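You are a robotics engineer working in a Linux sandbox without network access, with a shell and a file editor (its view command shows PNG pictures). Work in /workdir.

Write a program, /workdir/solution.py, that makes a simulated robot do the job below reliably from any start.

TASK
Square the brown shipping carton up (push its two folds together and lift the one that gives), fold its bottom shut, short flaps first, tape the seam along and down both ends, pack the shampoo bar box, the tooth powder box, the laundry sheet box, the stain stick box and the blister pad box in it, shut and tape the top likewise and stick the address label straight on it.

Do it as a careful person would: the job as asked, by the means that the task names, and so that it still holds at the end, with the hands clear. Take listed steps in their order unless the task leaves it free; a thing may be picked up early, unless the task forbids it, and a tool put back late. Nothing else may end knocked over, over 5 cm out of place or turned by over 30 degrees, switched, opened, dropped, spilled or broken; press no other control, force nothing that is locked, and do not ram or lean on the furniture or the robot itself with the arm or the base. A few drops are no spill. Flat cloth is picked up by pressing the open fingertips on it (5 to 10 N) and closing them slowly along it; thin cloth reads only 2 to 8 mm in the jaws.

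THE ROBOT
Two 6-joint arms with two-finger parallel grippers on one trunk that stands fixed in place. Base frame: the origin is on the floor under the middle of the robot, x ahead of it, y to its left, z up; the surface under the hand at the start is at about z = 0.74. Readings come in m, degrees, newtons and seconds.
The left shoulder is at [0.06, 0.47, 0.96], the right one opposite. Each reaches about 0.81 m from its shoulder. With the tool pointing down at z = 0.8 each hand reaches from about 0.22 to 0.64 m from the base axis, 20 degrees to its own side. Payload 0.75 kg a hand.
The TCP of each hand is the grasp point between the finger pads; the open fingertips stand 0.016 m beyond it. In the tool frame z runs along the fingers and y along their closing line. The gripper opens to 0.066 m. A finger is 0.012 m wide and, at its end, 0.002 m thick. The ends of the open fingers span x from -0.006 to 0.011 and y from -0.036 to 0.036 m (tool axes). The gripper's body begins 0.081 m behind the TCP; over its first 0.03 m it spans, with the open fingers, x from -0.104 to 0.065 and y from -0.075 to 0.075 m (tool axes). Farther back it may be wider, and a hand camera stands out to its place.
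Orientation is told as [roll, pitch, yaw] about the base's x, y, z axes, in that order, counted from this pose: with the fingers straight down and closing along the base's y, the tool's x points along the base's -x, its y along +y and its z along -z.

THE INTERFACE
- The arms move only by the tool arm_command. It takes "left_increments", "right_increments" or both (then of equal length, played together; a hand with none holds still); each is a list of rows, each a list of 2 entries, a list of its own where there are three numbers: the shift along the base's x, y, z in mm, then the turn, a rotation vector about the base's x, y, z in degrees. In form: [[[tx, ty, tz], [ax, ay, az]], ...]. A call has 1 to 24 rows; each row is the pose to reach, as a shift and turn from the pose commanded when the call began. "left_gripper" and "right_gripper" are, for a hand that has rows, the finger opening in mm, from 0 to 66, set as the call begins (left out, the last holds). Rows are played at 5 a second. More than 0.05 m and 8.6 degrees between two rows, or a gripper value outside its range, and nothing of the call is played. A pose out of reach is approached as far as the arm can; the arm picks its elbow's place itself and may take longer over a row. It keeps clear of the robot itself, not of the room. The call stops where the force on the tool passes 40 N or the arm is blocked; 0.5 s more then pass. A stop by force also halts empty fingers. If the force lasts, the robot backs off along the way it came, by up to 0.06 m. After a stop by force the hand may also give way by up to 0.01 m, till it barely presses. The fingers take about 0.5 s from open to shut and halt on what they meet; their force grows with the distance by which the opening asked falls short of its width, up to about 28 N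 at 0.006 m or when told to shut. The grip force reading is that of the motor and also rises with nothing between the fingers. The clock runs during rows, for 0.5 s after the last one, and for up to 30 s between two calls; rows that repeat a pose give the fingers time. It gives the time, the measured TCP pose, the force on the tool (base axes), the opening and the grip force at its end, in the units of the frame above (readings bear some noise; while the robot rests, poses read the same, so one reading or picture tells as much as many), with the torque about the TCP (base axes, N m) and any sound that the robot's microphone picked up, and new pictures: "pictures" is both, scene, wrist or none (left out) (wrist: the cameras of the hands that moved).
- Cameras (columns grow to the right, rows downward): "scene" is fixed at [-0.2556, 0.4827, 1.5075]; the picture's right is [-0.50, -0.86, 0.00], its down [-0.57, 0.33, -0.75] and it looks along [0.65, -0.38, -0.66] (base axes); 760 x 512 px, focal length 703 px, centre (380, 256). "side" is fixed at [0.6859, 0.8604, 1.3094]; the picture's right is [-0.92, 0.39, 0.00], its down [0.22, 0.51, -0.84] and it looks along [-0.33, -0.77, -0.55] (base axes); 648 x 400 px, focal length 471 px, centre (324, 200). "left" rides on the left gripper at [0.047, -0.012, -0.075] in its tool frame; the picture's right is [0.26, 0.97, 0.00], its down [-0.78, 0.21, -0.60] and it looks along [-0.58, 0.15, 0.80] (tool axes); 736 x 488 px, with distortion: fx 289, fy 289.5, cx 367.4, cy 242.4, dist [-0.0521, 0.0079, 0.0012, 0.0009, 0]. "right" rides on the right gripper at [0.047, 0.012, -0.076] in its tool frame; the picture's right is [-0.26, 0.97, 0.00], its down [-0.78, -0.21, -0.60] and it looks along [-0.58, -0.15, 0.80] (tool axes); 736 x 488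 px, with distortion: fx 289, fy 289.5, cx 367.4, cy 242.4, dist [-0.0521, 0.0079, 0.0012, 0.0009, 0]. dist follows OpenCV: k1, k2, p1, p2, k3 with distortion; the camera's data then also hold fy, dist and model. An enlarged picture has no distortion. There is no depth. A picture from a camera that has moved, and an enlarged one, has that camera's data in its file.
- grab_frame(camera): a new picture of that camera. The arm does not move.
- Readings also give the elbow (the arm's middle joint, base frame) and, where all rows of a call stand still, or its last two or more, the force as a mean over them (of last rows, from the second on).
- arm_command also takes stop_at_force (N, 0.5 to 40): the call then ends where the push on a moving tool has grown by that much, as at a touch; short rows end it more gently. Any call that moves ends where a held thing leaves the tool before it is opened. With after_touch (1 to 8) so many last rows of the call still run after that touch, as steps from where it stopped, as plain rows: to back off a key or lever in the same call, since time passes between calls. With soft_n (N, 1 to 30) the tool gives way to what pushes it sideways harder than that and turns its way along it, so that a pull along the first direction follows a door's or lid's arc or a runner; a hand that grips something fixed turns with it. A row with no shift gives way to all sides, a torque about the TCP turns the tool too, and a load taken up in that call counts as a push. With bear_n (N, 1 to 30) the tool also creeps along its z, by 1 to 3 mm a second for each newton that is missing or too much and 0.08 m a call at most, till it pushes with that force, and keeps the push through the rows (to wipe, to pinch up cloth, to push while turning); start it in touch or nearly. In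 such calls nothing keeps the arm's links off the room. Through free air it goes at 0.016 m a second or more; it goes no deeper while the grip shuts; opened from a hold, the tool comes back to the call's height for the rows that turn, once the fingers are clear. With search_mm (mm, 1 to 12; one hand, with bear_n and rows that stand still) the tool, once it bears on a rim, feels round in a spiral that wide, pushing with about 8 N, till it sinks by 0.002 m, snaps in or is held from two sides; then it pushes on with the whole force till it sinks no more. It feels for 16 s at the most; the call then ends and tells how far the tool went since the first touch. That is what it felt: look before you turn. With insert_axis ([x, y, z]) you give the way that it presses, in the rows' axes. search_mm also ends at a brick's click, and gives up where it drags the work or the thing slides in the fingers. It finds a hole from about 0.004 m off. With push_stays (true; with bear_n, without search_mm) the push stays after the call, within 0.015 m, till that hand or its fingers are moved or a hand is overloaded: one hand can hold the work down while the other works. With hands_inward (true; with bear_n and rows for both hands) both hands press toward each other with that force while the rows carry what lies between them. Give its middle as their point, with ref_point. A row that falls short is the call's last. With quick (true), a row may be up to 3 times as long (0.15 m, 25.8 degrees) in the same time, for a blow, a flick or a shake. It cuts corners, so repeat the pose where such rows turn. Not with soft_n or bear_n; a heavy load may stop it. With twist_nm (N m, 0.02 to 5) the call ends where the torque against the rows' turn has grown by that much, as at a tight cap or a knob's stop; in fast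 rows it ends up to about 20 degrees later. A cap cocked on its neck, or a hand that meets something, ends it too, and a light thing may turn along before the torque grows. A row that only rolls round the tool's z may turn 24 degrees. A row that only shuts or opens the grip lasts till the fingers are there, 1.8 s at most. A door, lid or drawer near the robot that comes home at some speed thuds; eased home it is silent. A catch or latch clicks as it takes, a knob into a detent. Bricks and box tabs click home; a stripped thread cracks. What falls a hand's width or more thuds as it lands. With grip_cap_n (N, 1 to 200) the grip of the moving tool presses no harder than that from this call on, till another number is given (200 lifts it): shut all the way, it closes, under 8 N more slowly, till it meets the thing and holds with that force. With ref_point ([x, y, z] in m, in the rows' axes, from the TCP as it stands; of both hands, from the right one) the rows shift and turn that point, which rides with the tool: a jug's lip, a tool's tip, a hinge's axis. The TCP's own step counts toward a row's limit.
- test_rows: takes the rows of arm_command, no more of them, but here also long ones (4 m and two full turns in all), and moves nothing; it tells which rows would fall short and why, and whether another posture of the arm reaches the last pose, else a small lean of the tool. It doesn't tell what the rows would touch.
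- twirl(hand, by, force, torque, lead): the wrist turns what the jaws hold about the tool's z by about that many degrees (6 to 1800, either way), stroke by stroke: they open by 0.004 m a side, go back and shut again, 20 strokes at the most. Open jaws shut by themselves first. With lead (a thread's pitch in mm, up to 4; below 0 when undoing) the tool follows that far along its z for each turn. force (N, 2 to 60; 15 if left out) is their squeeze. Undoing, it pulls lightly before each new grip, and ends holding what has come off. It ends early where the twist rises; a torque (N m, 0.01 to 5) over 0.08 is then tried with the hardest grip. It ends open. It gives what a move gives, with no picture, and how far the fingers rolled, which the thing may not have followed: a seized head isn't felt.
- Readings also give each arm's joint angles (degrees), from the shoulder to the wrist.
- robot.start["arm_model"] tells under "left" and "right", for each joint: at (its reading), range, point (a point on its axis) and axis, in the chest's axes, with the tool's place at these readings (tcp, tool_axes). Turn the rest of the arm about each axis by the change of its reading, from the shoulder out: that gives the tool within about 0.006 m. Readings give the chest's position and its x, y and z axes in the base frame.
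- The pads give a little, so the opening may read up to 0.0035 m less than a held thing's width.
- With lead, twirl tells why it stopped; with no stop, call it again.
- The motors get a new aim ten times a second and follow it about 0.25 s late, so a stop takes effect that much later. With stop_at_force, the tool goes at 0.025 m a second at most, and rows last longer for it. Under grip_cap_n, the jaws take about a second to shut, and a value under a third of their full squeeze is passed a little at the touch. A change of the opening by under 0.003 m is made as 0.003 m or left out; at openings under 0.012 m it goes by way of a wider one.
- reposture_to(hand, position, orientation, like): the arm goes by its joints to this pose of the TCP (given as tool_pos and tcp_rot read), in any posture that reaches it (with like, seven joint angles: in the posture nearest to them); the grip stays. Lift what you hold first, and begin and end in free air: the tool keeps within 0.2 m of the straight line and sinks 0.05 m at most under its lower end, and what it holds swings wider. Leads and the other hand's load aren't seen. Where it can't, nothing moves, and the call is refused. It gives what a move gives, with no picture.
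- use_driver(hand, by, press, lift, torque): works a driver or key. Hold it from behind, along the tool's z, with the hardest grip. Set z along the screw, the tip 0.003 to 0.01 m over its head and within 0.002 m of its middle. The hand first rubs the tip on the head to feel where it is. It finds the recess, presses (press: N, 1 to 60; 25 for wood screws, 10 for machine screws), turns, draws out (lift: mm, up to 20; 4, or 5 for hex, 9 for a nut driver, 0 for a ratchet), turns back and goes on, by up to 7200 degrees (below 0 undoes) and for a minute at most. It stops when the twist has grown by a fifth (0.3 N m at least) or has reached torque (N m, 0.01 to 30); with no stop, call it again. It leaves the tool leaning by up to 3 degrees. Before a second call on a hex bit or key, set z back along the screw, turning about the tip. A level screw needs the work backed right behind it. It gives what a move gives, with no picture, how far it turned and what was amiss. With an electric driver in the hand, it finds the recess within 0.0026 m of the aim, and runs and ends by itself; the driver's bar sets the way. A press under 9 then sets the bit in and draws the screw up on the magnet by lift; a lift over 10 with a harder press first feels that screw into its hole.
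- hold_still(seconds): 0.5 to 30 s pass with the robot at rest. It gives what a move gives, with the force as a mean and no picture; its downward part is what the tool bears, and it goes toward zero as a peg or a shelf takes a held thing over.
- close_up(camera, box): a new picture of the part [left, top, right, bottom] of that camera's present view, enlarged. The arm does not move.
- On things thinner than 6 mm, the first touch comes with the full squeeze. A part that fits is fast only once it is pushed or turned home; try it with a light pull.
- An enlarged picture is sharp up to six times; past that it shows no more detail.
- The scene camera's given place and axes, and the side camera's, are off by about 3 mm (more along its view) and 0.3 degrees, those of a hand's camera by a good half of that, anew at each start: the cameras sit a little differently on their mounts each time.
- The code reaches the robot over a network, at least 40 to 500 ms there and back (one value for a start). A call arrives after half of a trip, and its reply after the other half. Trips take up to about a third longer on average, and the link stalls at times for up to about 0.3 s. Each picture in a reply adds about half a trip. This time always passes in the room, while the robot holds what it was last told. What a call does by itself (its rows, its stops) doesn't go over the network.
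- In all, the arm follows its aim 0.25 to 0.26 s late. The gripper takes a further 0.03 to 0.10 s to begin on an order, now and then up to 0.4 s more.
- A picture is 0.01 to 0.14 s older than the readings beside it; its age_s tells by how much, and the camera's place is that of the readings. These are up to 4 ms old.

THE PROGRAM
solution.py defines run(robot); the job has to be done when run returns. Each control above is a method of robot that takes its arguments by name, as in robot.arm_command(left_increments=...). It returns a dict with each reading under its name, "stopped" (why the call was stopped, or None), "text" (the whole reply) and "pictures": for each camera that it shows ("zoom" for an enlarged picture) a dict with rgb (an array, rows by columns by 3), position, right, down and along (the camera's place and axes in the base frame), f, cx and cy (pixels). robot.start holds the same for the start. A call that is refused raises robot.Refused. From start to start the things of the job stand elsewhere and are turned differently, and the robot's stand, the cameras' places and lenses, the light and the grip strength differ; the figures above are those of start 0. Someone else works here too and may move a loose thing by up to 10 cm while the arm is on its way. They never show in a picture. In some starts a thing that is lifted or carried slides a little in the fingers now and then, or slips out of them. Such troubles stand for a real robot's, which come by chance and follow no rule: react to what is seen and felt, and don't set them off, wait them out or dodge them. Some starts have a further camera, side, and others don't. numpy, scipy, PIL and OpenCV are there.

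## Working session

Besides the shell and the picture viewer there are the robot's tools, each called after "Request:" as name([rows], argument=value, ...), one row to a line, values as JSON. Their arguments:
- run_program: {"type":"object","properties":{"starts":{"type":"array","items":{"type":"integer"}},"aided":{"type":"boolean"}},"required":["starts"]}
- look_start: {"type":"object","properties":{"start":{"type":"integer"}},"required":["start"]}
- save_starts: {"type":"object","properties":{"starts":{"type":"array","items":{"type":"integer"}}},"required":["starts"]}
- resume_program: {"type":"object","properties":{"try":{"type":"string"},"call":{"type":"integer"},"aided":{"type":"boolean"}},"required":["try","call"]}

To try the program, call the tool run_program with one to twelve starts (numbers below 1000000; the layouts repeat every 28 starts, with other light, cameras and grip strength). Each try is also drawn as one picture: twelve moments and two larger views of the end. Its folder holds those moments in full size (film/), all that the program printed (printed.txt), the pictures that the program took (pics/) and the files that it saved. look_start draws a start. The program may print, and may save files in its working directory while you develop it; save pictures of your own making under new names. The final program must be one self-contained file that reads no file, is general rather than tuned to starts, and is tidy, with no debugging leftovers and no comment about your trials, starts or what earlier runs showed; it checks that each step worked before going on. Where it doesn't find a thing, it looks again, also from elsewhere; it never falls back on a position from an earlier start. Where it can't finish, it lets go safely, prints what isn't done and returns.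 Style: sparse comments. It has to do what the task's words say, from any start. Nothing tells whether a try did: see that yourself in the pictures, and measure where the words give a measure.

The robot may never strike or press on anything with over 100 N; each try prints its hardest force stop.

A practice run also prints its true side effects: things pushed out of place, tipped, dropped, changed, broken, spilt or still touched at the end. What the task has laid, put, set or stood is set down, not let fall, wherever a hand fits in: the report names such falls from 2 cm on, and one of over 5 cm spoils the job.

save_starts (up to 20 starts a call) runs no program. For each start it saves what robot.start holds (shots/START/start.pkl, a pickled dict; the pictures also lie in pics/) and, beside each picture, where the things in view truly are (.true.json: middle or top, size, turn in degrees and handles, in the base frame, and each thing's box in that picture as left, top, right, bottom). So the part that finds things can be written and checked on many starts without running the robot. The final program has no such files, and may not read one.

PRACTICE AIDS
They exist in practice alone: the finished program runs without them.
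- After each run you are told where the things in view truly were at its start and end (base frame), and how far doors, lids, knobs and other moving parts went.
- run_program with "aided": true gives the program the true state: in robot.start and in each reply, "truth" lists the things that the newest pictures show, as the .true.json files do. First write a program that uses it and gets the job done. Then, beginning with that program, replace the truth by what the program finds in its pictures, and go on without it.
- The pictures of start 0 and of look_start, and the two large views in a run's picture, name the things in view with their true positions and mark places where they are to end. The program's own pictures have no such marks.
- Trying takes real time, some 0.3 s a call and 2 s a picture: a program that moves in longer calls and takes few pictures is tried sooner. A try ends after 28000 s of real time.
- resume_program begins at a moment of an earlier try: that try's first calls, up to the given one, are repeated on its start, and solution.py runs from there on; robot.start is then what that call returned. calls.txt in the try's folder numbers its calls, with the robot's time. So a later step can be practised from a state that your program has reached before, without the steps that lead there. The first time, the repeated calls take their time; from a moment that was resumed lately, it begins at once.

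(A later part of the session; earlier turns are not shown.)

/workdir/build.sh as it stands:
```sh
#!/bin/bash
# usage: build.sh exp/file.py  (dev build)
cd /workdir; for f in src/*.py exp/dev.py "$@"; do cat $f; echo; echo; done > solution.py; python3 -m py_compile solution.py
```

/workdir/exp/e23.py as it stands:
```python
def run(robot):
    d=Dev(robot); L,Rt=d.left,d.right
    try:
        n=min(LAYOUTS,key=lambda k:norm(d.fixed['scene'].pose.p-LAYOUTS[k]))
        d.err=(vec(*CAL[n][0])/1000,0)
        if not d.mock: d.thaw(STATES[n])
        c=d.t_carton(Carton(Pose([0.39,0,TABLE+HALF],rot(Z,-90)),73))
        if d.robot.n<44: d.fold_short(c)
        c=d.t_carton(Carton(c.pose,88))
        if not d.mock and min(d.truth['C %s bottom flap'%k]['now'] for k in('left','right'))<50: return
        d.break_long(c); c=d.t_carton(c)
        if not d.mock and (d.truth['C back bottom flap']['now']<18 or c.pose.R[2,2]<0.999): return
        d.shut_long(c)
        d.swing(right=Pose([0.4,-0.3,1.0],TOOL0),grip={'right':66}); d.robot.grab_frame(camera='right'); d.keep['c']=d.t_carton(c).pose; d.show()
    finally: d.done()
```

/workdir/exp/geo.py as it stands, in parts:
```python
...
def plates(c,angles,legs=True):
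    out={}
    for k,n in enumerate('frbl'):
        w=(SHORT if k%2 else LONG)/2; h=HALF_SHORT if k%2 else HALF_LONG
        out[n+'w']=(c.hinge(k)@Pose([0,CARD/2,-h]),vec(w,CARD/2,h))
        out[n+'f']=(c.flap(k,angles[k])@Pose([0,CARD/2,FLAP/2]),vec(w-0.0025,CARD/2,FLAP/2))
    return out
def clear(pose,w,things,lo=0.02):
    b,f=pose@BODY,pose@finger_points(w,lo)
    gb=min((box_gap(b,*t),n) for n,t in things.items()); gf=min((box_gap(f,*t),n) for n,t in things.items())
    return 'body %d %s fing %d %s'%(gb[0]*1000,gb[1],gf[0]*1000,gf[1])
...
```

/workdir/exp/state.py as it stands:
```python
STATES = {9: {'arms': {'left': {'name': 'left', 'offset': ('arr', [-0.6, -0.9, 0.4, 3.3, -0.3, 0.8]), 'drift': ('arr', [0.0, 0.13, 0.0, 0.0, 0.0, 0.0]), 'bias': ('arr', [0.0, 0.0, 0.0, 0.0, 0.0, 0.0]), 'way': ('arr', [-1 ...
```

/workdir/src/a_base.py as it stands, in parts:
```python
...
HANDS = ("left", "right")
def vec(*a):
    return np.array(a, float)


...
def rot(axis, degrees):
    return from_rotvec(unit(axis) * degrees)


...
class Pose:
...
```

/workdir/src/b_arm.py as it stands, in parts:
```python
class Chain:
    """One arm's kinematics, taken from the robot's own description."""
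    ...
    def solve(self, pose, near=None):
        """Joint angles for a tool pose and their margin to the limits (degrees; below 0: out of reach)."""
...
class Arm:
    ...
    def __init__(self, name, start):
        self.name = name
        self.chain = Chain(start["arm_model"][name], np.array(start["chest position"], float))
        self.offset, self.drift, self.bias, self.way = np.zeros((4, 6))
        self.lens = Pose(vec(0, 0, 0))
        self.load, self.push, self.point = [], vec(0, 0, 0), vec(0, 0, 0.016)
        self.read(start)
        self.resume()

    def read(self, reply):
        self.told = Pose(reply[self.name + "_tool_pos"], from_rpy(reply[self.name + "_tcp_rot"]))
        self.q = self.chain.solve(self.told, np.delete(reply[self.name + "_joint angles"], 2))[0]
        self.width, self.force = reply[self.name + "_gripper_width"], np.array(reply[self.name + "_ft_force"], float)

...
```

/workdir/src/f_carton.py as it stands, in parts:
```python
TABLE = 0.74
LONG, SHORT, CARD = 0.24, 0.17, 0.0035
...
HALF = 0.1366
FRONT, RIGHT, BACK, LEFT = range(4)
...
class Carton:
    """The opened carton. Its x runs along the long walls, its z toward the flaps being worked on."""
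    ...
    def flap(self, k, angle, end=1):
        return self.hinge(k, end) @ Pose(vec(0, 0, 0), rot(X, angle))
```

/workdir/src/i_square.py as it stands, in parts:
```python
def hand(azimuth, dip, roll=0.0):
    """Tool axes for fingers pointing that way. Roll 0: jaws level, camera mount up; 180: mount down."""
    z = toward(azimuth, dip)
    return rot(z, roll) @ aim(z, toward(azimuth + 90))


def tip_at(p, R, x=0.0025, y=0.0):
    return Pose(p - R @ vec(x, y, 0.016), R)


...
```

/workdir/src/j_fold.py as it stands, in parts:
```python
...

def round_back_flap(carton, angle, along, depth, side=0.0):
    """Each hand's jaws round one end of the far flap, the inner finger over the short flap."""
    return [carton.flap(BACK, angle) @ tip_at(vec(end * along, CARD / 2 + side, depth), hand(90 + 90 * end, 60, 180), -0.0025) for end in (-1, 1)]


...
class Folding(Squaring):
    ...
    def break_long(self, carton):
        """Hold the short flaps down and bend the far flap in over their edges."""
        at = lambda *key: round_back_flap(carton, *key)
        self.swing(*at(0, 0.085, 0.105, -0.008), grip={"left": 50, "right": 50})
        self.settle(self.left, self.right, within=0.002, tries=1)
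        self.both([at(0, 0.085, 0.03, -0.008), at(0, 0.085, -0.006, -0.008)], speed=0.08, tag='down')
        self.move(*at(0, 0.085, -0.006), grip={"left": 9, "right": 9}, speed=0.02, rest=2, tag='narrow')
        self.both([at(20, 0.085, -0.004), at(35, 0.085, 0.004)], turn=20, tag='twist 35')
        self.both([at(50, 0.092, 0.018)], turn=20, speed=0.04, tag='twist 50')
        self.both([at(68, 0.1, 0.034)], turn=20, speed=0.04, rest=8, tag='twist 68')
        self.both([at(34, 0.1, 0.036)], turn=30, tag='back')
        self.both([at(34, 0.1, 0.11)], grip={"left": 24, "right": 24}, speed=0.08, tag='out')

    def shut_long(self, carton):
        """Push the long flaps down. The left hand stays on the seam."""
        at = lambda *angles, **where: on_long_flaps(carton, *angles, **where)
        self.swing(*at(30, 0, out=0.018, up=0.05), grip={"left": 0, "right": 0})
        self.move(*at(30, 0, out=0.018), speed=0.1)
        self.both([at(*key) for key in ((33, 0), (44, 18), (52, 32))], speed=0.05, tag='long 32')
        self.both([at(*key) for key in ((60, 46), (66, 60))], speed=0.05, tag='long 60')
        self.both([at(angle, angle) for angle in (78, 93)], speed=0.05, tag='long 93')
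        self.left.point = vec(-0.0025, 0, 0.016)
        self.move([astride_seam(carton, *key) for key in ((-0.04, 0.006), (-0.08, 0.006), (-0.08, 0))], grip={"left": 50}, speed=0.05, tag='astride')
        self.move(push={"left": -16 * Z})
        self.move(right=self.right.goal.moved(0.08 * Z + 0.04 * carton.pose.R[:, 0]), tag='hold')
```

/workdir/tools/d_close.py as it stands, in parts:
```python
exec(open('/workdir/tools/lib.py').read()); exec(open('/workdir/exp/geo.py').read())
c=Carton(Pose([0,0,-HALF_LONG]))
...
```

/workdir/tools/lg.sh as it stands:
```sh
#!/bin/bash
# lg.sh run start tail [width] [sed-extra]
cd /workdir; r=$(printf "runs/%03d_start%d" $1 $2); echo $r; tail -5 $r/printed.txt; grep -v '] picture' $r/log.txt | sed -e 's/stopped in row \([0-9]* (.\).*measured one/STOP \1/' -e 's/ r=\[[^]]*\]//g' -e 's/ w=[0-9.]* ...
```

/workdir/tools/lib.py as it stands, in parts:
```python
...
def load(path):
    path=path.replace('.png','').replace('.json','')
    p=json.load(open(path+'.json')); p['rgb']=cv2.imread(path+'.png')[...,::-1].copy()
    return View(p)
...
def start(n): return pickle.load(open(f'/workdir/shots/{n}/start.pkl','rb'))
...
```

```bash
cd /workdir && for r in 25 27 28; do tools/lg.sh $r 9 26 210 's/ C=.*//' | grep -E 'bf=|runs'; done | cut -c1-200
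```

```text
runs/025_start9
carton [389.9, -21.9, 876.1] yaw -91.7 z [ 0. -0. 1.] th 73.3 parts 10 res 0.7 bbf=0.9 fbf=0.6 lw=73.3
[40] t=66.7 | l [317 138 1065] d=[-0.5 0.2 0.8] F=[0 0 -5] | r [453 -189 1069] d=[-0.1 -0.7 1.1] F=[8 5 3] # bbf=0.9 fbf=0.6 lw=73.3
[41] t=68.0 | l [320 134 1005] d=[0.3 1.0 1.3] F=[2 -2 4] | r [450 -183 1010] d=[-0.9 0.1 1.7] F=[0 0 3] # bbf=0.9 fbf=0.6 lw=73.3
[42] square t=70.8 | l [339 99 1004] d=[1.3 2.7 -1.0] F=[-5 9 -2] | r [437 -150 1010] d=[4.4 -4.1 0.8] F=[-6 -7 -2] # bbf=2.4 fbf=3.1 lbf=2.0 lw=84.7 rbf=2.0
[43] fork 12 t=72.0 | l [339 87 1004] d=[3.2 3.7 -1.2] F=[-6 9 -2] | r [439 -140 1010] d=[4.7 -6.3 0.8] F=[-6 -7 -2] # bbf=2.3 fbf=2.8 lbf=1.6 lw=101.7 rbf=1.5
[44] fork 30 t=73.5 | l [336 69 1000] d=[1.8 3.6 -0.9] F=[-6 9 -1] | r [442 -120 1008] d=[4.5 -4.8 3.3] F=[-6 -7 -1] # bbf=0.9 lbf=1.7 lw=122.8 rbf=2.7
[45] fork 60 t=75.2 | l [344 50 987] d=[12.8 8.4 5.6] F=[-4 10 3] | r [455 -104 1004] d=[14.8 -12.4 19.1] F=[-6 -12 12] # bbf=-5.1 fbf=-4.9 lbf=9.3 lw=131.9 rbf=9.2
[47] t=77.3 | l [326 93 1005] d=[-0.2 -0.2 0.7] F=[5 -6 0] | r [445 -143 1008] d=[0.2 -0.2 0.2] F=[8 6 0] # fbf=-1.4 ftf=-1.3 lbf=1.9 lw=104.7 rbf=1.4
[48] t=78.6 | l [321 101 1064] d=[-0.5 -1.0 0.4] F=[0 -2 -3] | r [449 -153 1069] d=[-0.2 -0.7 1.5] F=[2 2 -4] # fbf=-1.4 ftf=-1.3 lbf=1.5 lw=94.2 rbf=1.4
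carton [411.1, -19.4, 876.1] yaw -102.0 z [-0. 0. 1.] th 94.2 parts 10 res 0.7 fbf=-1.4 ftf=-1.3 lbf=1.5 lw=94.2 rbf=1.4
[52] t=86.3 | l [428 106 1045] d=[-0.3 -0.1 -1.7] F=[1 -2 2] | r [381 -151 1047] d=[-0.2 -0.6 -0.6] F=[6 4 1] # fbf=-1.4 ftf=-1.3 lbf=1.5 lw=94.2 rbf=1.4
[53] t=87.5 | l [429 109 998] d=[0.9 2.9 1.3] F=[1 -1 4] | r [384 -145 1018] d=[2.8 5.4 20.0] F=[2 1 18] # fbf=-1.4 ftf=-1.3 lbf=3.3 lw=94.2 rbf=10.7
[54] short 55 t=89.4 | l [440 76 977] d=[17.7 15.2 3.5] F=[-6 11 0] | r [393 -111 975] d=[6.1 -6.7 1.5] F=[-5 -8 2] # bbf=-0.9 fbf=-1.4 ftf=-1.3 lbf=20.3 lw=86.9 rbf=59.1
[55] short 90 t=91.0 | l [431 52 946] d=[10.0 5.5 7.3] F=[4 2 7] | r [392 -93 941] d=[2.7 -2.0 2.6] F=[1 -3 5] # bbf=-1.5 fbf=-1.4 ftf=-1.3 lbf=80.6 lw=87.7 rbf=89.2
[56] short 30 t=93.0 | l [424 82 990] d=[-0.8 0.5 1.2] F=[8 -7 0] | r [383 -126 990] d=[-1.0 0.2 0.3] F=[7 6 -1] # bbf=-1.5 fbf=-1.4 ftf=-1.3 lbf=39.4 lw=87.0 rbf=44.6
[58] short 90 t=99.8 | l [422 46 943] d=[1.6 -0.2 4.8] F=[-1 0 6] | r [392 -92 942] d=[3.1 -1.6 3.1] F=[1 -1 4] # bbf=-1.5 fbf=-1.4 ftf=-1.3 lbf=85.9 lw=87.8 rbf=88.9
[59] short 30 t=101.8 | l [423 83 990] d=[-1.8 0.8 0.6] F=[8 -7 -1] | r [383 -125 990] d=[-0.7 0.8 -0.1] F=[7 5 0] # bbf=-1.5 fbf=-1.4 ftf=-1.3 lbf=48.8 lw=87.7 rbf=51.0
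[60] short 135 t=104.9 | l [422 51 913] d=[-1.2 -10.7 18.4] F=[-2 -4 14] | r [386 -100 902] d=[-0.9 6.2 7.2] F=[0 3 9] # bbf=-1.5 fbf=-1.4 ftf=-1.3 lbf=123.1 lw=87.8 rbf=123.7
[62] short 50 t=107.6 | l [423 64 979] d=[0.0 -0.1 1.7] F=[8 -8 -1] | r [385 -107 977] d=[-1.1 0.8 -0.2] F=[7 4 -2] # bbf=-1.5 fbf=-1.4 ftf=-1.3 lbf=66.6 lw=87.7 rbf=66.0
[63] t=109.1 | l [422 65 1059] d=[-0.5 1.1 1.5] F=[1 -1 -5] | r [387 -109 1058] d=[0.2 -0.6 0.1] F=[2 1 -4] # bbf=-1.5 fbf=-1.4 ftf=-1.3 lbf=66.6 lw=87.7 rbf=66.0
carton [404.8, -27.7, 875.8] yaw -104.2 z [-0. -0. 1.] th 87.7 parts 10 res 1.5 bbf=-1.5 fbf=-1.4 ftf=-1.3 lbf=66.6 lw=87.7 rbf=66.0
[67] t=110.8 | l [379 50 1057] d=[110.5 35.0 7.1] F=[8 -8 3] | r [430 -99 1056] d=[-95.8 -22.7 6.1] F=[-5 -5 -4] # bbf=-1.5 fbf=-1.4 ftf=-1.3 lbf=66.6 lw=87.7 rbf=66.0
[68] t=112.1 | l [388 49 1009] d=[109.9 36.5 8.0] F=[0 -1 3] | r [420 -95 1013] d=[-96.0 -21.1 11.8] F=[7 6 0] # bbf=-1.5 fbf=-1.4 ftf=-1.3 lbf=66.6 lw=87.7 rbf=66.0
[69] long 15 t=114.2 | l [437 36 1013] d=[110.5 35.6 6.4] F=[-7 6 -1] | r [373 -83 1016] d=[-94.8 -21.7 9.6] F=[7 7 1] # bbf=-1.5 fbf=-1.4 ftf=-1.3 lbf=66.6 lw=87.7 rbf=66.0
[70] long 35 t=115.6 | l [459 31 1005] d=[111.1 36.3 6.9] F=[-9 7 -2] | r [352 -78 1008] d=[-93.5 -21.5 10.0] F=[8 6 0] # bbf=-1.5 fbf=-1.4 ftf=-1.3 lbf=66.6 lw=87.7 rbf=66.0
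[71] long 60 t=117.3 | l [480 25 984] d=[110.6 35.2 6.8] F=[-8 6 0] | r [331 -72 988] d=[-93.7 -21.3 10.5] F=[7 6 1] # bbf=-1.5 fbf=-1.4 ftf=-1.3 lbf=66.6 lw=87.7 rbf=65.9
runs/027_start9
carton [404.8, -27.7, 875.8] yaw -104.2 z [-0. -0. 1.] th 87.7 parts 10 res 1.5 bbf=-1.5 fbf=-1.4 ftf=-1.3 lbf=66.6 lw=87.7 rbf=66.0
[68] t=112.3 | l [421 57 1031] d=[-0.8 -0.1 1.3] F=[-9 6 -3] | r [379 -118 1030] d=[-1.6 0.2 0.6] F=[6 6 1] # bbf=-1.5 fbf=-1.4 ftf=-1.3 lbf=66.6 lw=87.7 rbf=66.0
[69] short 130 t=115.4 | l [418 47 910] d=[-3.9 -9.1 10.5] F=[4 -4 11] | r [382 -109 909] d=[1.2 7.7 9.8] F=[3 4 13] # bbf=-1.5 fbf=-1.4 ftf=-1.3 lbf=120.7 lw=87.9 rbf=120.4
[70] short 150 t=116.6 | l [413 46 911] d=[-13.3 -23.8 24.2] F=[3 -11 19] | r [375 -111 912] d=[-1.1 19.5 25.3] F=[10 18 9] # bbf=-1.5 fbf=-1.4 ftf=-1.3 lbf=119.6 lw=87.4 rbf=118.7
[71] short 55 t=119.2 | l [423 58 971] d=[0.7 0.6 1.5] F=[2 -1 -5] | r [380 -117 970] d=[-0.7 0.2 -0.0] F=[7 5 -2] # bbf=-1.5 fbf=-1.4 ftf=-1.3 lbf=69.3 lw=87.7 rbf=68.6
[72] short 145 t=121.6 | l [415 46 911] d=[-9.9 -20.1 21.6] F=[3 -9 18] | r [379 -112 912] d=[0.9 14.8 22.4] F=[10 16 9] # bbf=-1.5 fbf=-1.4 ftf=-1.3 lbf=119.8 lw=87.4 rbf=118.8
[74] short 55 t=149.8 | l [422 57 973] d=[-0.4 0.3 2.8] F=[2 -2 -4] | r [380 -118 968] d=[-0.4 -0.1 -1.3] F=[5 5 -2] # bbf=-1.5 fbf=-1.4 ftf=-1.3 lbf=71.0 lw=87.7 rbf=69.9
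[75] t=151.2 | l [402 63 972] d=[-0.3 0.3 2.0] F=[10 -7 0] | r [379 -119 1061] d=[-1.3 -0.9 1.3] F=[2 1 -5] # bbf=-1.5 fbf=-1.4 ftf=-1.3 lbf=71.0 lw=87.7 rbf=69.9
[76] t=152.7 | r [453 -130 1048] d=[-2.5 0.3 0.4] F=[0 0 4] # bbf=-1.5 fbf=-1.4 ftf=-1.3 lbf=71.0 lw=87.7 rbf=69.9
[77] down t=155.2 | l [409 53 948] d=[9.7 2.8 20.5] F=[4 5 20] | r [456 -128 935] d=[0.8 1.8 5.3] F=[1 -1 6] # bbf=-1.5 fbf=1.9 ftf=-1.3 lbf=79.5 lw=88.1 rbf=91.4
[78] narrow t=157.0 | r [465 -130 933] d=[-0.1 2.1 3.1] F=[-6 -2 3] # bbf=-0.9 fbf=0.6 ftf=-1.3 lbf=100.4 lw=89.2 rbf=93.1
[79] twist 20 t=159.4 | r [461 -131 935] d=[-1.7 1.1 2.9] F=[6 2 -3] # bbf=5.4 ftf=-1.3 lbf=101.3 lw=89.5 rbf=92.0
[80] twist 40 t=161.8 | r [457 -131 942] d=[0.1 -0.1 5.0] F=[5 1 1] # bbf=21.6 fbf=-0.6 ftf=-1.3 lbf=108.1 lw=92.1 rbf=96.7
[81] twist 60 t=164.1 | r [455 -129 949] d=[3.2 0.3 13.9] F=[0 -3 18] # bbf=42.2 fbf=-0.5 ftf=-1.3 lbf=115.4 lw=92.2 rbf=96.8
[84] t=167.7 | l [287 13 1010] d=[0.4 -0.3 0.5] F=[0 0 3] # bbf=41.6 btf=3.3 fbf=-0.5 ftf=-1.3 lbf=88.7 lw=92.2 rbf=96.8 rtf=-2.9
[85] front 40 t=170.1 | l [346 -11 999] d=[-12.5 -5.9 2.2] F=[-9 10 2] # bbf=42.0 btf=6.4 fbf=11.1 ftf=-1.3 lbf=88.7 lw=92.2 rbf=96.0 rtf=-1.2
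[86] front 90 t=172.4 | l [366 -25 950] d=[-21.9 -12.9 8.1] F=[-8 5 10] # bbf=42.8 btf=16.0 fbf=13.5 ftf=-6.1 lbf=88.7 lw=92.2 rbf=95.3 rtf=-1.2
[87] front 115 t=174.4 | l [377 -18 929] d=[-5.0 -7.3 19.3] F=[-4 6 18] # bbf=42.3 btf=16.8 fbf=7.2 ftf=-6.3 lbf=88.7 lw=92.2 rbf=89.2 rtf=-1.2
[89] t=176.1 | l [376 -15 935] d=[-11.9 -2.8 -6.0] F=[-6 5 -1] # bbf=42.9 btf=16.8 fbf=7.3 ftf=-1.3 lbf=88.5 lw=91.7 rbf=89.2 rtf=-1.2
[90] t=177.1 | r [478 -154 953] d=[25.3 -24.6 17.6] F=[2 -11 17] # bbf=38.9 btf=13.6 fbf=6.2 ftf=-1.3 lbf=88.6 lw=91.7 rbf=89.5 rtf=-1.2
[91] out t=179.2 | r [402 -201 964] d=[9.2 -9.3 4.3] F=[7 3 -1] # bbf=44.9 btf=13.6 fbf=0.5 lbf=84.7 lw=87.7 rbf=88.8 rtf=-1.2
carton [431.4, -110.0, 880.6] yaw -140.8 z [-0.03 0.04 1. ] th 87.7 parts 10 res 1.6 bbf=44.9 btf=13.6 fbf=0.5 lbf=84.7 lw=87.7 rbf=88.8 rtf=-1.2
runs/028_start9
carton [404.8, -27.7, 875.8] yaw -104.2 z [-0. -0. 1.] th 87.7 parts 10 res 1.5 bbf=-1.5 fbf=-1.4 ftf=-1.3 lbf=66.6 lw=87.7 rbf=66.0
[68] t=112.5 | l [494 26 1049] d=[-0.5 0.8 1.1] F=[-13 7 -3] | r [307 -86 1047] d=[-0.9 -0.3 -0.2] F=[5 5 0] # bbf=-1.5 fbf=-1.4 ftf=0.7 lbf=66.6 lw=87.7 rbf=66.0
[69] down t=115.0 | l [495 25 934] d=[0.8 -0.1 4.4] F=[2 0 4] | r [306 -83 931] d=[-1.7 2.5 1.8] F=[0 1 4] # bbf=-1.5 fbf=-1.4 ftf=0.7 lbf=92.5 lw=87.8 rbf=95.0
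[70] narrow t=116.8 | l [504 24 933] d=[0.3 1.3 3.0] F=[-11 6 1] | r [298 -83 932] d=[0.2 0.7 2.6] F=[5 4 -2] # bbf=-0.9 fbf=-1.1 ftf=1.0 lbf=91.8 lw=87.7 rbf=93.2
[71] twist 20 t=119.3 | l [503 24 937] d=[0.5 0.8 4.5] F=[11 -6 -2] | r [301 -84 935] d=[0.9 -0.0 2.9] F=[-5 -4 3] # bbf=6.3 fbf=5.9 ftf=0.8 lbf=89.8 lw=87.7 rbf=92.6
[72] twist 45 t=121.9 | l [497 29 946] d=[2.8 4.2 7.8] F=[6 1 4] | r [315 -88 946] d=[6.7 -2.0 8.3] F=[-5 -6 12] # bbf=27.9 fbf=27.7 ftf=-1.5 lbf=91.3 lw=87.7 rbf=95.3
[74] twist 60 t=124.3 | l [475 34 952] d=[-8.2 -7.4 10.0] F=[5 -6 4] | r [322 -100 952] d=[3.8 2.4 10.5] F=[0 2 13] # bbf=39.6 fbf=38.5 ftf=-1.5 lbf=91.3 lw=87.7 rbf=94.5
[75] twist 75 t=126.4 | l [455 40 956] d=[-14.7 -16.6 16.6] F=[5 -13 23] | r [328 -107 956] d=[-5.0 10.4 16.3] F=[-9 6 35] # bbf=48.1 fbf=43.8 ftf=-1.5 lbf=101.0 lw=87.7 rbf=122.4
[76] twist 90 t=127.5 STOP 3 (r | l [450 40 956] d=[-0.0 -0.0 -0.0] F=[-4 4 3] | r [338 -112 953] d=[-0.0 -0.0 -0.0] F=[8 0 0] # bbf=50.8 fbf=48.4 ftf=-1.5 lbf=128.0 lw=87.1 rbf=129.0
[78] back t=131.6 | l [470 61 983] d=[0.1 -3.7 11.9] F=[-8 4 1] | r [325 -119 983] d=[-7.2 5.8 12.1] F=[8 5 -4] # bbf=24.5 fbf=21.6 ftf=-1.5 lbf=88.1 lw=91.9 rbf=88.0
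[79] out t=133.5 | l [480 113 992] d=[4.6 -1.1 13.4] F=[9 -5 -3] | r [319 -170 990] d=[-7.8 5.8 11.9] F=[6 4 -3] # bbf=23.3 fbf=21.6 ftf=-1.5 lbf=83.6 lw=89.9 rbf=83.9
[80] t=134.9 | l [480 115 1072] d=[5.0 -0.0 13.4] F=[1 -1 -4] | r [320 -171 1070] d=[-6.8 4.6 12.0] F=[2 1 -4] # bbf=23.3 fbf=21.6 ftf=-1.5 lbf=83.6 lw=89.9 rbf=83.9
carton [403.6, -21.7, 875.7] yaw -96.2 z [0. 0. 1.] th 89.9 parts 10 res 1.6 bbf=23.3 fbf=21.6 ftf=-1.5 lbf=83.6 lw=89.9 rbf=83.9
```

```bash
cd /workdir && cat tools/lib.py | head -30; cat > tools/d_fork2.py <<'E'
exec(open('/workdir/tools/lib.py').read())
for f in ('f_carton','g_calib','h_job','i_square','j_fold'): exec(open('/workdir/src/%s.py'%f).read())
exec(open('/workdir/exp/geo.py').read())
import pickle
st=pickle.load(open('/workdir/shots/9/start.pkl','rb'))
ch=[Chain(st['arm_model'][h],np.array([0,0,.96])) for h in HANDS]
def fork(c,k,angle,along,depth,dip,roll,side=0):
    ends=(-1,1) if k==BACK else (1,-1)
    return [c.flap(k,angle)@tip_at(vec(e*along,CARD/2+side,depth),hand(90+90*e,dip,roll),-0.0025 if roll else 0.0075) for e in ends]
for cx,cy,yaw in((0.39,0,-90),(0.42,-0.1,-90)):
  c=Carton(Pose([cx,cy,TABLE+HALF],rot(Z,yaw)))
  for k in(FRONT,BACK):
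    for dip in(60,50):
      print('carton',cx,cy,'flap',k,'dip',dip); q=[None,None]
      for key in((0,.085,.105),(0,.085,-.006),(20,.085,-.004),(35,.085,.004),(50,.092,.018),(60,.096,.026),(68,.1,.034)):
        P=fork(c,k,*key,dip,180); out=''
        for i in(0,1):
            q[i],m=ch[i].solve(P[i],q[i]); out+=' %s m%d'%(np.round(q[i]).astype(int).tolist(),m)
        a=[0,90,0,90]; a[k]=max(key[0]-12,0); T=plates(c,a); T.pop('frbl'[k]+'f')
        print(key,out.replace(', ',' '),clear(P[0],0.009,T))
E
python3 tools/d_fork2.py
```

```text
import sys,pickle,json,glob,os,numpy as np
for f in sorted(glob.glob('/workdir/src/*.py')): exec(compile(open(f).read(),f,'exec'))
np.set_printoptions(precision=2,suppress=True,linewidth=220)
def load(path):
    path=path.replace('.png','').replace('.json','')
    p=json.load(open(path+'.json')); p['rgb']=cv2.imread(path+'.png')[...,::-1].copy()
    return View(p)
def draw(v,segs,pose=None,scale=1,img=None,col=(255,0,0)):
    if img is None: img=cv2.resize(v.rgb[...,::-1],None,fx=scale,fy=scale,interpolation=cv2.INTER_CUBIC)
    for a,b in segs:
        px=(v.project(np.linspace(a,b,12),pose)+0.5)*scale-0.5
        cv2.polylines(img,[np.round(px*16).astype(np.int32)],False,col,1,cv2.LINE_AA,4)
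    return img
def tile(imgs,cols,path='/workdir/view/m.png'):
    h=max(i.shape[0] for i in imgs); w=max(i.shape[1] for i in imgs); rows=-(-len(imgs)//cols)
    out=np.zeros((rows*h,cols*w,3),np.uint8)
    for k,i in enumerate(imgs): out[k//cols*h:k//cols*h+i.shape[0],k%cols*w:k%cols*w+i.shape[1]]=i
    cv2.imwrite(path,out)
def truth(n):
    th={}
    for f in glob.glob(f'/workdir/shots/{n}/pics/*.true.json'):
        for t in json.load(open(f))['things']: th[t['name'].replace('brown shipping carton','C').strip()]=t
    return th
def start(n): return pickle.load(open(f'/workdir/shots/{n}/start.pkl','rb'))
def flat_from(th):
    if 'C' in th: t=th['C']; return Pose([*t['centre'][:2],0.74],rot(Z,t['yaw']))
    t=th['C left wall']; R=rot(Z,heading(t['axis'])+90); return Pose(vec(*t['centre'][:2],0.74)+0.035*R[:,0],R)
def flat_of(n): return flat_from(truth(n))
carton 0.39 0 flap 0 dip 60
(0, 0.085, 0.105)  [49 2 94 22 61 132] m42 [49 3 94 22 61 132] m42 body 137 bf fing 119 fw
(0, 0.085, -0.006)  [49 9 109 29 43 121] m54 [49 9 109 29 43 121] m54 body 74 fw fing 8 lf
(20, 0.085, -0.004)  [42 17 99 40 63 120] m53 [42 17 99 40 63 120] m53 body 51 lf fing 6 lf
(35, 0.085, 0.004)  [38 24 90 46 77 123] m45 [38 24 90 46 77 123] m45 body 28 bf fing 8 lf
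(50, 0.092, 0.018)  [34 32 81 52 91 127] m34 [34 32 81 52 91 127] m34 body 15 bf fing 12 lf
(60, 0.096, 0.026)  [32 38 76 56 99 131] m26 [32 38 76 56 99 131] m26 body 0 lf fing 10 lf
(68, 0.1, 0.034)  [30 43 71 60 105 135] m20 [30 43 71 60 105 135] m20 body 0 lw fing 7 lf
carton 0.39 0 flap 0 dip 50
(0, 0.085, 0.105)  [46 -1 103 34 53 120] m54 [46 -1 103 34 53 121] m54 body 132 bf fing 116 fw
(0, 0.085, -0.006)  [46 7 116 49 37 101] m62 [46 7 116 49 37 101] m62 body 70 fw fing 5 lf
(20, 0.085, -0.004)  [40 14 107 52 57 108] m55 [40 14 107 52 57 108] m55 body 49 lf fing 3 lf
(35, 0.085, 0.004)  [36 21 99 56 70 114] m49 [36 21 99 56 70 114] m49 body 34 lf fing 6 lf
(50, 0.092, 0.018)  [32 28 92 59 84 121] m41 [32 28 92 59 84 121] m41 body 19 lf fing 10 lf
(60, 0.096, 0.026)  [30 34 87 63 91 126] m34 [30 34 87 63 91 126] m34 body 10 lw fing 8 lf
(68, 0.1, 0.034)  [28 38 83 66 97 130] m28 [28 38 83 66 97 130] m28 body 8 bf fing 6 lf
carton 0.39 0 flap 2 dip 60
(0, 0.085, 0.105)  [34 30 53 25 79 123] m39 [34 30 53 25 79 123] m39 body 137 ff fing 119 bw
(0, 0.085, -0.006)  [34 32 72 28 61 113] m37 [34 32 72 28 61 113] m37 body 74 bw fing 8 lf
(20, 0.085, -0.004)  [38 23 89 21 36 110] m46 [38 23 89 21 36 110] m46 body 51 lf fing 6 lf
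(35, 0.085, 0.004)  [42 18 100 7 17 117] m51 [42 18 100 7 17 117] m51 body 28 ff fing 8 lf
(50, 0.092, 0.018)  [47 14 111 80 -8 38] m55 [47 14 111 80 -8 38] m55 body 15 ff fing 12 lf
(60, 0.096, 0.026)  [49 14 118 43 -21 72] m55 [49 14 118 43 -21 72] m55 body 0 lf fing 10 lf
(68, 0.1, 0.034)  [52 15 123 36 -33 77] m54 [52 15 123 36 -33 77] m54 body 0 lw fing 7 lf
carton 0.39 0 flap 2 dip 50
(0, 0.085, 0.105)  [31 26 65 36 70 114] m43 [31 26 65 36 70 114] m43 body 132 ff fing 116 bw
(0, 0.085, -0.006)  [31 30 79 42 55 101] m39 [31 30 79 42 55 101] m39 body 70 bw fing 5 lf
(20, 0.085, -0.004)  [35 22 94 45 33 86] m47 [35 22 94 45 33 86] m47 body 49 lf fing 3 lf
(35, 0.085, 0.004)  [38 18 104 59 16 63] m52 [38 18 104 59 16 63] m52 body 34 lf fing 6 lf
(50, 0.092, 0.018)  [41 14 115 149 11 -34] m25 [41 14 115 149 11 -34] m25 body 19 lf fing 10 lf
(60, 0.096, 0.026)  [44 14 121 179 22 -69] m-3 [44 14 121 179 22 -69] m-3 body 10 lw fing 8 lf
(68, 0.1, 0.034)  [45 15 125 186 34 -79] m-10 [45 15 125 186 34 -79] m-10 body 8 ff fing 6 lf
carton 0.42 -0.1 flap 0 dip 60
(0, 0.085, 0.105)  [54 22 67 19 67 141] m34 [33 -6 104 27 67 116] m59 body 137 bf fing 119 fw
(0, 0.085, -0.006)  [54 26 83 23 49 132] m42 [33 1 118 34 48 103] m59 body 74 fw fing 8 lf
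(20, 0.085, -0.004)  [48 34 71 37 68 132] m36 [28 11 107 39 69 107] m57 body 51 lf fing 6 lf
(35, 0.085, 0.004)  [45 42 59 45 82 137] m27 [25 20 98 42 84 112] m42 body 28 bf fing 8 lf
(50, 0.092, 0.018)  [41 52 45 55 96 144] m18 [22 29 88 46 98 118] m28 body 15 bf fing 12 lf
(60, 0.096, 0.026)  [39 60 34 62 104 152] m9 [20 35 82 49 106 123] m19 body 0 lf fing 10 lf
(68, 0.1, 0.034)  [37 71 17 71 110 164] m0 [19 41 76 53 113 127] m13 body 0 lw fing 7 lf
carton 0.42 -0.1 flap 0 dip 50
(0, 0.085, 0.105)  [52 17 79 29 55 131] m43 [28 -8 110 40 62 104] m63 body 132 bf fing 116 fw
(0, 0.085, -0.006)  [52 23 92 39 39 116] m47 [28 1 124 51 47 85] m54 body 70 fw fing 5 lf
(20, 0.085, -0.004)  [47 30 82 48 58 121] m40 [24 10 113 50 65 96] m60 body 49 lf fing 3 lf
(35, 0.085, 0.004)  [43 36 73 54 72 128] m33 [22 17 105 51 79 105] m47 body 34 lf fing 6 lf
(50, 0.092, 0.018)  [39 44 63 61 84 135] m26 [19 26 96 53 92 113] m33 body 19 lf fing 10 lf
(60, 0.096, 0.026)  [37 50 57 66 91 141] m20 [17 32 90 55 100 119] m26 body 10 lw fing 8 lf
(68, 0.1, 0.034)  [36 55 51 71 97 147] m15 [16 37 86 58 106 124] m20 body 8 bf fing 6 lf
carton 0.42 -0.1 flap 2 dip 60
(0, 0.085, 0.105)  [40 55 11 22 93 136] m-35 [22 25 62 28 82 111] m44 body 137 ff fing 119 bw
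(0, 0.085, -0.006)  [40 61 18 23 81 131] m1 [22 28 79 31 65 100] m41 body 74 bw fing 8 lf
(20, 0.085, -0.004)  [45 41 57 12 47 124] m28 [25 18 96 31 39 90] m51 body 51 lf fing 6 lf
(35, 0.085, 0.004)  [48 35 72 -5 28 132] m35 [28 13 108 38 20 77] m57 body 28 ff fing 8 lf
(50, 0.092, 0.018)  [52 30 86 -55 16 175] m0 [31 8 120 -48 -7 157] m17 body 15 ff fing 12 lf
(60, 0.096, 0.026)  [55 29 93 -103 19 220] m-44 [33 8 128 -2 -20 108] m50 body 0 lf fing 10 lf
(68, 0.1, 0.034)  [57 29 98 -123 28 237] m-61 [34 9 133 4 -33 99] m45 body 0 lw fing 7 lf
carton 0.42 -0.1 flap 2 dip 50
(0, 0.085, 0.105)  [38 56 11 31 86 133] m-9 [18 23 70 39 76 103] m47 body 132 ff fing 116 bw
(0, 0.085, -0.006)  [38 50 44 35 63 118] m20 [18 28 84 44 62 89] m42 body 70 bw fing 5 lf
(20, 0.085, -0.004)  [42 39 66 30 38 107] m31 [21 19 99 51 41 69] m50 body 49 lf fing 3 lf
(35, 0.085, 0.004)  [45 33 79 25 20 102] m36 [23 14 110 70 26 43] m56 body 34 lf fing 6 lf
(50, 0.092, 0.018)  [48 29 91 103 -1 16] m41 [25 10 121 115 22 -10] m56 body 19 lf fing 10 lf
(60, 0.096, 0.026)  [50 28 97 25 -14 88] m42 [26 9 128 144 29 -44] m31 body 10 lw fing 8 lf
(68, 0.1, 0.034)  [52 28 102 23 -25 86] m42 [27 10 133 157 38 -61] m18 body 8 ff fing 6 lf
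```

```bash
cd /workdir && python3 - <<'E'
s=open('src/j_fold.py').read()
s=s.replace('''def round_back_flap(carton, angle, along, depth, side=0.0):
    """Each hand's jaws round one end of the far flap, the inner finger over the short flap."""
    return [carton.flap(BACK, angle) @ tip_at(vec(end * along, CARD / 2 + side, depth), hand(90 + 90 * end, 60, 180), -0.0025) for end in (-1, 1)]''',
'''def round_front_flap(carton, angle, along, depth, side=0.0):
    """Each hand's jaws round one end of the near flap, the inner finger over the short flap."""
    return [carton.flap(FRONT, angle) @ tip_at(vec(end * along, CARD / 2 + side, depth), hand(90 + 90 * end, 53, 180), -0.0025) for end in (1, -1)]''')
s=s.replace('round_back_flap','round_front_flap').replace('bend the far flap','bend the near flap')
s=s.replace('at(30, 0, out=0.018, up=0.05)','at(0, 30, out=0.018, up=0.05)').replace('at(30, 0, out=0.018)','at(0, 30, out=0.018)').replace('((33, 0), (44, 18), (52, 32))','((0, 33), (18, 44), (32, 52))').replace('((60, 46), (66, 60))','((46, 60), (60, 66))')
open('src/j_fold.py','w').write(s)
s=open('exp/e23.py').read().replace("C back bottom flap","C front bottom flap"); open('exp/e23.py','w').write(s)
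E
./build.sh exp/state.py exp/e23.py && python3 tools/mock.py 9
```

```text
call 17 row 4 left ['limit 0 q=[ 34.  54.  12.  38.  91. 125.]']
start 9 calls 26 t 61
```

Request:
resume_program(try="040_start9", call=45, aided=true)

```text
start 9: the program ran to its end; ended at 128 s after 29 calls; force stops 1, the hardest at 40 N; side effects: none; picture: runs/041_start9/film.png
truly, at the start (base frame, m): brown shipping carton middle [0.447, 0.091, 0.742], turned -94.0 degrees; shampoo bar box middle [0.374, 0.376, 0.757], turned -178.0 degrees; brown shipping carton inside top [0.402, 0.095, 0.828], turned -94.0 degrees; tooth powder box middle [0.51, 0.356, 0.758], turned -23.0 degrees; laundry sheet box middle [0.598, 0.466, 0.755], turned 5.0 degrees; stain stick box middle [0.545, 0.561, 0.756], turned -170.0 degrees; blister pad box middle [0.732, 0.308, 0.753], turned -6.0 degrees; address label middle [0.538, -0.456, 0.815], turned -97.0 degrees; brown shipping carton back bottom flap middle [0.34, -0.071, 0.752], turned to 0.0 degrees (shut 90.0, open 0.0); brown shipping carton right bottom flap middle [0.341, -0.106, 0.745], turned to -0.0 degrees (shut 90.0, open 0.0); brown shipping carton front bottom flap middle [0.353, 0.098, 0.742], turned to 0.0 degrees (shut 90.0, open 0.0); brown shipping carton back wall middle [0.434, -0.078, 0.752], turned to 178.0 degrees (shut 90.0, open 0.0); brown shipping carton left bottom flap middle [0.36, 0.133, 0.749], turned to 0.0 degrees (shut 90.0, open 0.0); brown shipping carton left wall middle [0.449, 0.126, 0.749], turned to 2.0 degrees (shut 90.0, open 0.0); brown shipping carton back top flap middle [0.527, -0.085, 0.752], turned to 0.0 degrees (shut 90.0, open 0.0); brown shipping carton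 front top flap middle [0.54, 0.084, 0.742], turned to 0.0 degrees (shut 90.0, open 0.0)
truly, at the end (base frame, m): brown shipping carton middle [0.277, -0.049, 0.876], turned -49.0 degrees; shampoo bar box middle [0.374, 0.376, 0.757], turned -178.0 degrees; tooth powder box middle [0.51, 0.356, 0.758], turned -23.0 degrees; laundry sheet box middle [0.598, 0.466, 0.755], turned 5.0 degrees; stain stick box middle [0.545, 0.561, 0.756], turned -170.0 degrees; blister pad box middle [0.732, 0.308, 0.753], turned -6.0 degrees; address label middle [0.538, -0.456, 0.815], turned -97.0 degrees; brown shipping carton back bottom flap middle [0.407, 0.064, 0.97], turned to 0.9 degrees (shut 90.0, open 0.0); brown shipping carton back wall middle [0.408, 0.065, 0.876], turned to 90.3 degrees (shut 90.0, open 0.0); brown shipping carton right bottom flap middle [0.395, -0.052, 0.933], turned to 76.5 degrees (shut 90.0, open 0.0); brown shipping carton left bottom flap middle [0.289, 0.067, 0.932], turned to 78.7 degrees (shut 90.0, open 0.0); brown shipping carton back top flap middle [0.407, 0.065, 0.783], turned to 0.4 degrees (shut 90.0, open 0.0); brown shipping carton right wall middle [0.423, -0.084, 0.876], turned to 89.7 degrees (shut 90.0, open 0.0); brown shipping carton left wall middle [0.262, 0.099, 0.876], turned to 89.7 degrees (shut 90.0, open 0.0); brown shipping carton front bottom flap middle [0.283, -0.044, 0.969], turned to 11.3 degrees (shut 90.0, open 0.0); brown shipping carton right top flap middle [0.423, -0.084, 0.787], turned to -0.0 degrees (shut 90.0, open 0.0)
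truly, parts that move: brown shipping carton back bottom flap turns from 90 (shut) to 0 (open) degrees: 0 at the start, -3.9 to 12.2 on the way, 0.9 at the end; brown shipping carton right bottom flap turns from 90 (shut) to 0 (open) degrees: -0 at the start, -0 to 105.7 on the way, 76.5 at the end; brown shipping carton front bottom flap turns from 90 (shut) to 0 (open) degrees: 0 at the start, -4 to 44.5 on the way, 11.3 at the end; brown shipping carton back wall turns from 90 (shut) to 0 (open) degrees: 178 at the start, 90.1 to 178 on the way, 90.3 at the end; brown shipping carton left bottom flap turns from 90 (shut) to 0 (open) degrees: 0 at the start, 0 to 103.5 on the way, 78.7 at the end; brown shipping carton left wall turns from 90 (shut) to 0 (open) degrees: 2 at the start, 2 to 89.9 on the way, 89.7 at the end; brown shipping carton back top flap turns from 90 (shut) to 0 (open) degrees: 0 at the start, -1.1 to 0.9 on the way, 0.4 at the end; brown shipping carton front top flap turns from 90 (shut) to 0 (open) degrees: 0 at the start, 0 to 6.7 on the way, 6.7 at the end
```

```bash
cd /workdir && tools/lg.sh 41 9 24 230
```

```text
runs/041_start9
carton [393.5, 0.3, 875.9] yaw -90.9 z [-0. 0. 1.] th 87.5 parts 10 res 1.1 bbf=-1.5 fbf=-1.4 lbf=55.8 lw=87.5 rbf=56.8 C=[307, 5, 876]/-91/90
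carton [393.5, 0.3, 875.9] yaw -90.9 z [-0. 0. 1.] th 87.5 parts 10 res 1.1 bbf=-1.5 fbf=-1.4 lbf=55.8 lw=87.5 rbf=56.8 C=[307, 5, 876]/-91/90
[53] t=91.6 | l [311 95 1047] d=[-1.4 -0.5 1.1] F=[7 -6 1] | r [309 -89 1046] d=[-1.0 0.7 0.4] F=[7 6 1] # bbf=-1.5 fbf=-1.4 lbf=55.8 lw=87.5 rbf=56.8 C=[307 5 876]/-91/90
[54] down t=94.0 | l [313 92 940] d=[0.6 -3.0 4.7] F=[1 -1 5] | r [309 -86 938] d=[-0.4 3.6 3.2] F=[0 0 5] # bbf=-1.5 fbf=-1.4 ftf=1.6 lbf=88.9 lw=87.7 rbf=91.8 C=[307 5 876]/-91/90
[55] narrow t=95.6 | l [305 94 939] d=[0.7 -2.0 3.7] F=[7 -5 1] | r [303 -87 939] d=[1.2 2.3 4.1] F=[7 7 1] # bbf=-1.5 fbf=-0.6 ftf=1.7 lbf=90.9 lw=87.7 rbf=91.2 C=[306 5 876]/-91/89
[56] twist 35 t=98.8 | l [314 93 945] d=[-1.7 -2.0 2.4] F=[-7 5 2] | r [314 -90 944] d=[1.0 0.2 1.2] F=[-5 -3 1] # bbf=-1.5 fbf=23.8 ftf=1.0 lbf=88.1 lw=88.0 rbf=87.4 C=[310 3 880]/-90/91
[57] twist 50 t=100.5 STOP 4 (r | l [322 95 950] d=[-0.0 -0.0 -0.0] F=[2 0 1] | r [320 -89 950] d=[-0.0 -0.0 -0.0] F=[0 -1 1] # bbf=-1.5 fbf=33.8 ftf=1.0 lbf=88.3 lw=88.1 rbf=87.0 C=[313 3 886]/-91/93
[58] twist 68 t=104.2 | l [348 95 969] d=[-3.4 -14.7 22.2] F=[-2 -9 23] | r [352 -97 972] d=[4.4 8.8 25.0] F=[-8 0 23] # bbf=-1.5 fbf=44.5 ftf=1.0 lbf=89.9 lw=87.7 rbf=84.6 C=[329 2 908]/-89/101
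[59] back t=106.3 | l [332 110 968] d=[-1.3 -0.4 -1.6] F=[8 -6 -2] | r [328 -106 967] d=[-1.9 -0.4 -2.7] F=[8 5 -1] # bbf=-1.3 fbf=20.8 ftf=1.0 lbf=88.2 lw=87.7 rbf=77.4 C=[316 17 890]/-92/95
[60] out t=108.2 | l [374 110 1029] d=[-0.4 0.1 -2.1] F=[-10 4 -2] | r [369 -107 1029] d=[-1.9 -0.8 -2.4] F=[-8 -4 -1] # bbf=-1.1 fbf=20.5 ftf=1.0 lbf=88.2 lw=87.7 rbf=77.3 C=[320 17 876]/-92/90
carton [406.5, 11.1, 875.8] yaw -91.5 z [0. 0. 1.] th 87.7 parts 10 res 1.8 bbf=-1.1 fbf=20.5 ftf=1.0 lbf=88.2 lw=87.7 rbf=77.3 C=[320, 17, 876]/-92/90
[63] t=110.9 | l [508 33 1047] d=[0.2 -0.0 -0.7] F=[-5 4 -1] | r [322 -10 1054] d=[-3.1 0.5 -2.8] F=[6 8 1] # bbf=-1.1 btf=0.9 fbf=20.5 ftf=1.0 lbf=88.2 lw=87.7 rbf=77.3 C=[320 17 876]/-92/90
[64] t=112.4 | l [516 27 1001] d=[-0.6 -0.1 -1.9] F=[1 0 3] | r [322 -10 1005] d=[-3.4 0.6 -2.0] F=[0 1 3] # bbf=-1.1 btf=0.9 fbf=20.5 ftf=1.0 lbf=88.2 lw=87.7 rbf=77.3 C=[320 17 876]/-92/90
[65] long 32 t=114.4 | l [499 62 1002] d=[37.1 33.7 5.0] F=[24 -3 4] | r [337 4 992] d=[-26.2 15.3 9.1] F=[-15 -10 10] # bbf=5.1 btf=0.9 fbf=17.9 ftf=2.7 lbf=86.2 lw=88.5 rbf=77.4 C=[327 19 876]/-81/90
[66] long 60 t=116.1 | l [492 74 1003] d=[55.9 44.6 27.7] F=[24 1 12] | r [333 11 983] d=[-39.4 22.9 14.3] F=[-22 -16 13] # bbf=9.8 btf=0.9 fbf=14.6 ftf=4.5 lbf=81.9 lw=89.4 rbf=77.8 C=[330 20 876]/-77/90
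[67] long 93 t=117.5 STOP 4 (l | l [499 82 1000] d=[-0.0 -0.0 -0.0] F=[-2 3 -3] | r [336 13 984] d=[-0.0 -0.0 -0.0] F=[-2 -3 1] # bbf=8.1 btf=0.9 fbf=12.6 ftf=3.2 lbf=79.4 lw=89.8 rbf=78.3 C=[335 22 876]/-75/90
[68] astride t=120.2 STOP 10 (l | l [490 114 1005] d=[-0.0 -0.0 -0.0] F=[-5 5 0] # bbf=9.5 btf=0.9 fbf=12.8 ftf=6.7 lbf=79.1 lw=89.9 rbf=78.8 C=[316 29 877]/-68/88
[69] t=122.2 | l [490 119 985] d=[0.1 5.2 -19.9] F=[4 0 5] # bbf=12.2 btf=-1.1 fbf=12.7 ftf=6.7 lbf=79.1 lw=89.9 rbf=78.8 C=[313 29 877]/-67/89
[70] hold t=123.7 | r [312 -20 1060] d=[-22.5 7.1 -3.5] F=[1 2 -4] # bbf=0.9 fbf=11.3 ftf=6.7 lbf=78.7 lw=89.7 rbf=76.5 C=[263 -49 873]/-49/87
[71] t=127.5 | r [380 -291 996] d=[-19.9 8.6 -4.2] F=[7 4 0] # bbf=0.9 fbf=11.3 ftf=6.7 lbf=78.7 lw=89.7 rbf=76.5 C=[277 -49 876]/-49/90
carton [342.3, 7.7, 875.8] yaw -48.6 z [-0. -0. 1.] th 89.7 parts 11 res 1.6 bbf=0.9 fbf=11.3 ftf=6.7 lbf=78.7 lw=89.7 rbf=76.5 C=[277, -49, 876]/-49/90
[74] t=127.5 | l [483 114 979] d=[-6.5 0.5 -26.6] F=[-3 2 2] | r [380 -291 996] d=[-19.9 8.6 -4.2] F=[7 4 0] # bbf=0.9 fbf=11.3 ftf=6.7 lbf=78.7 lw=89.7 rbf=76.5 C=[277 -49 876]/-49/90
```

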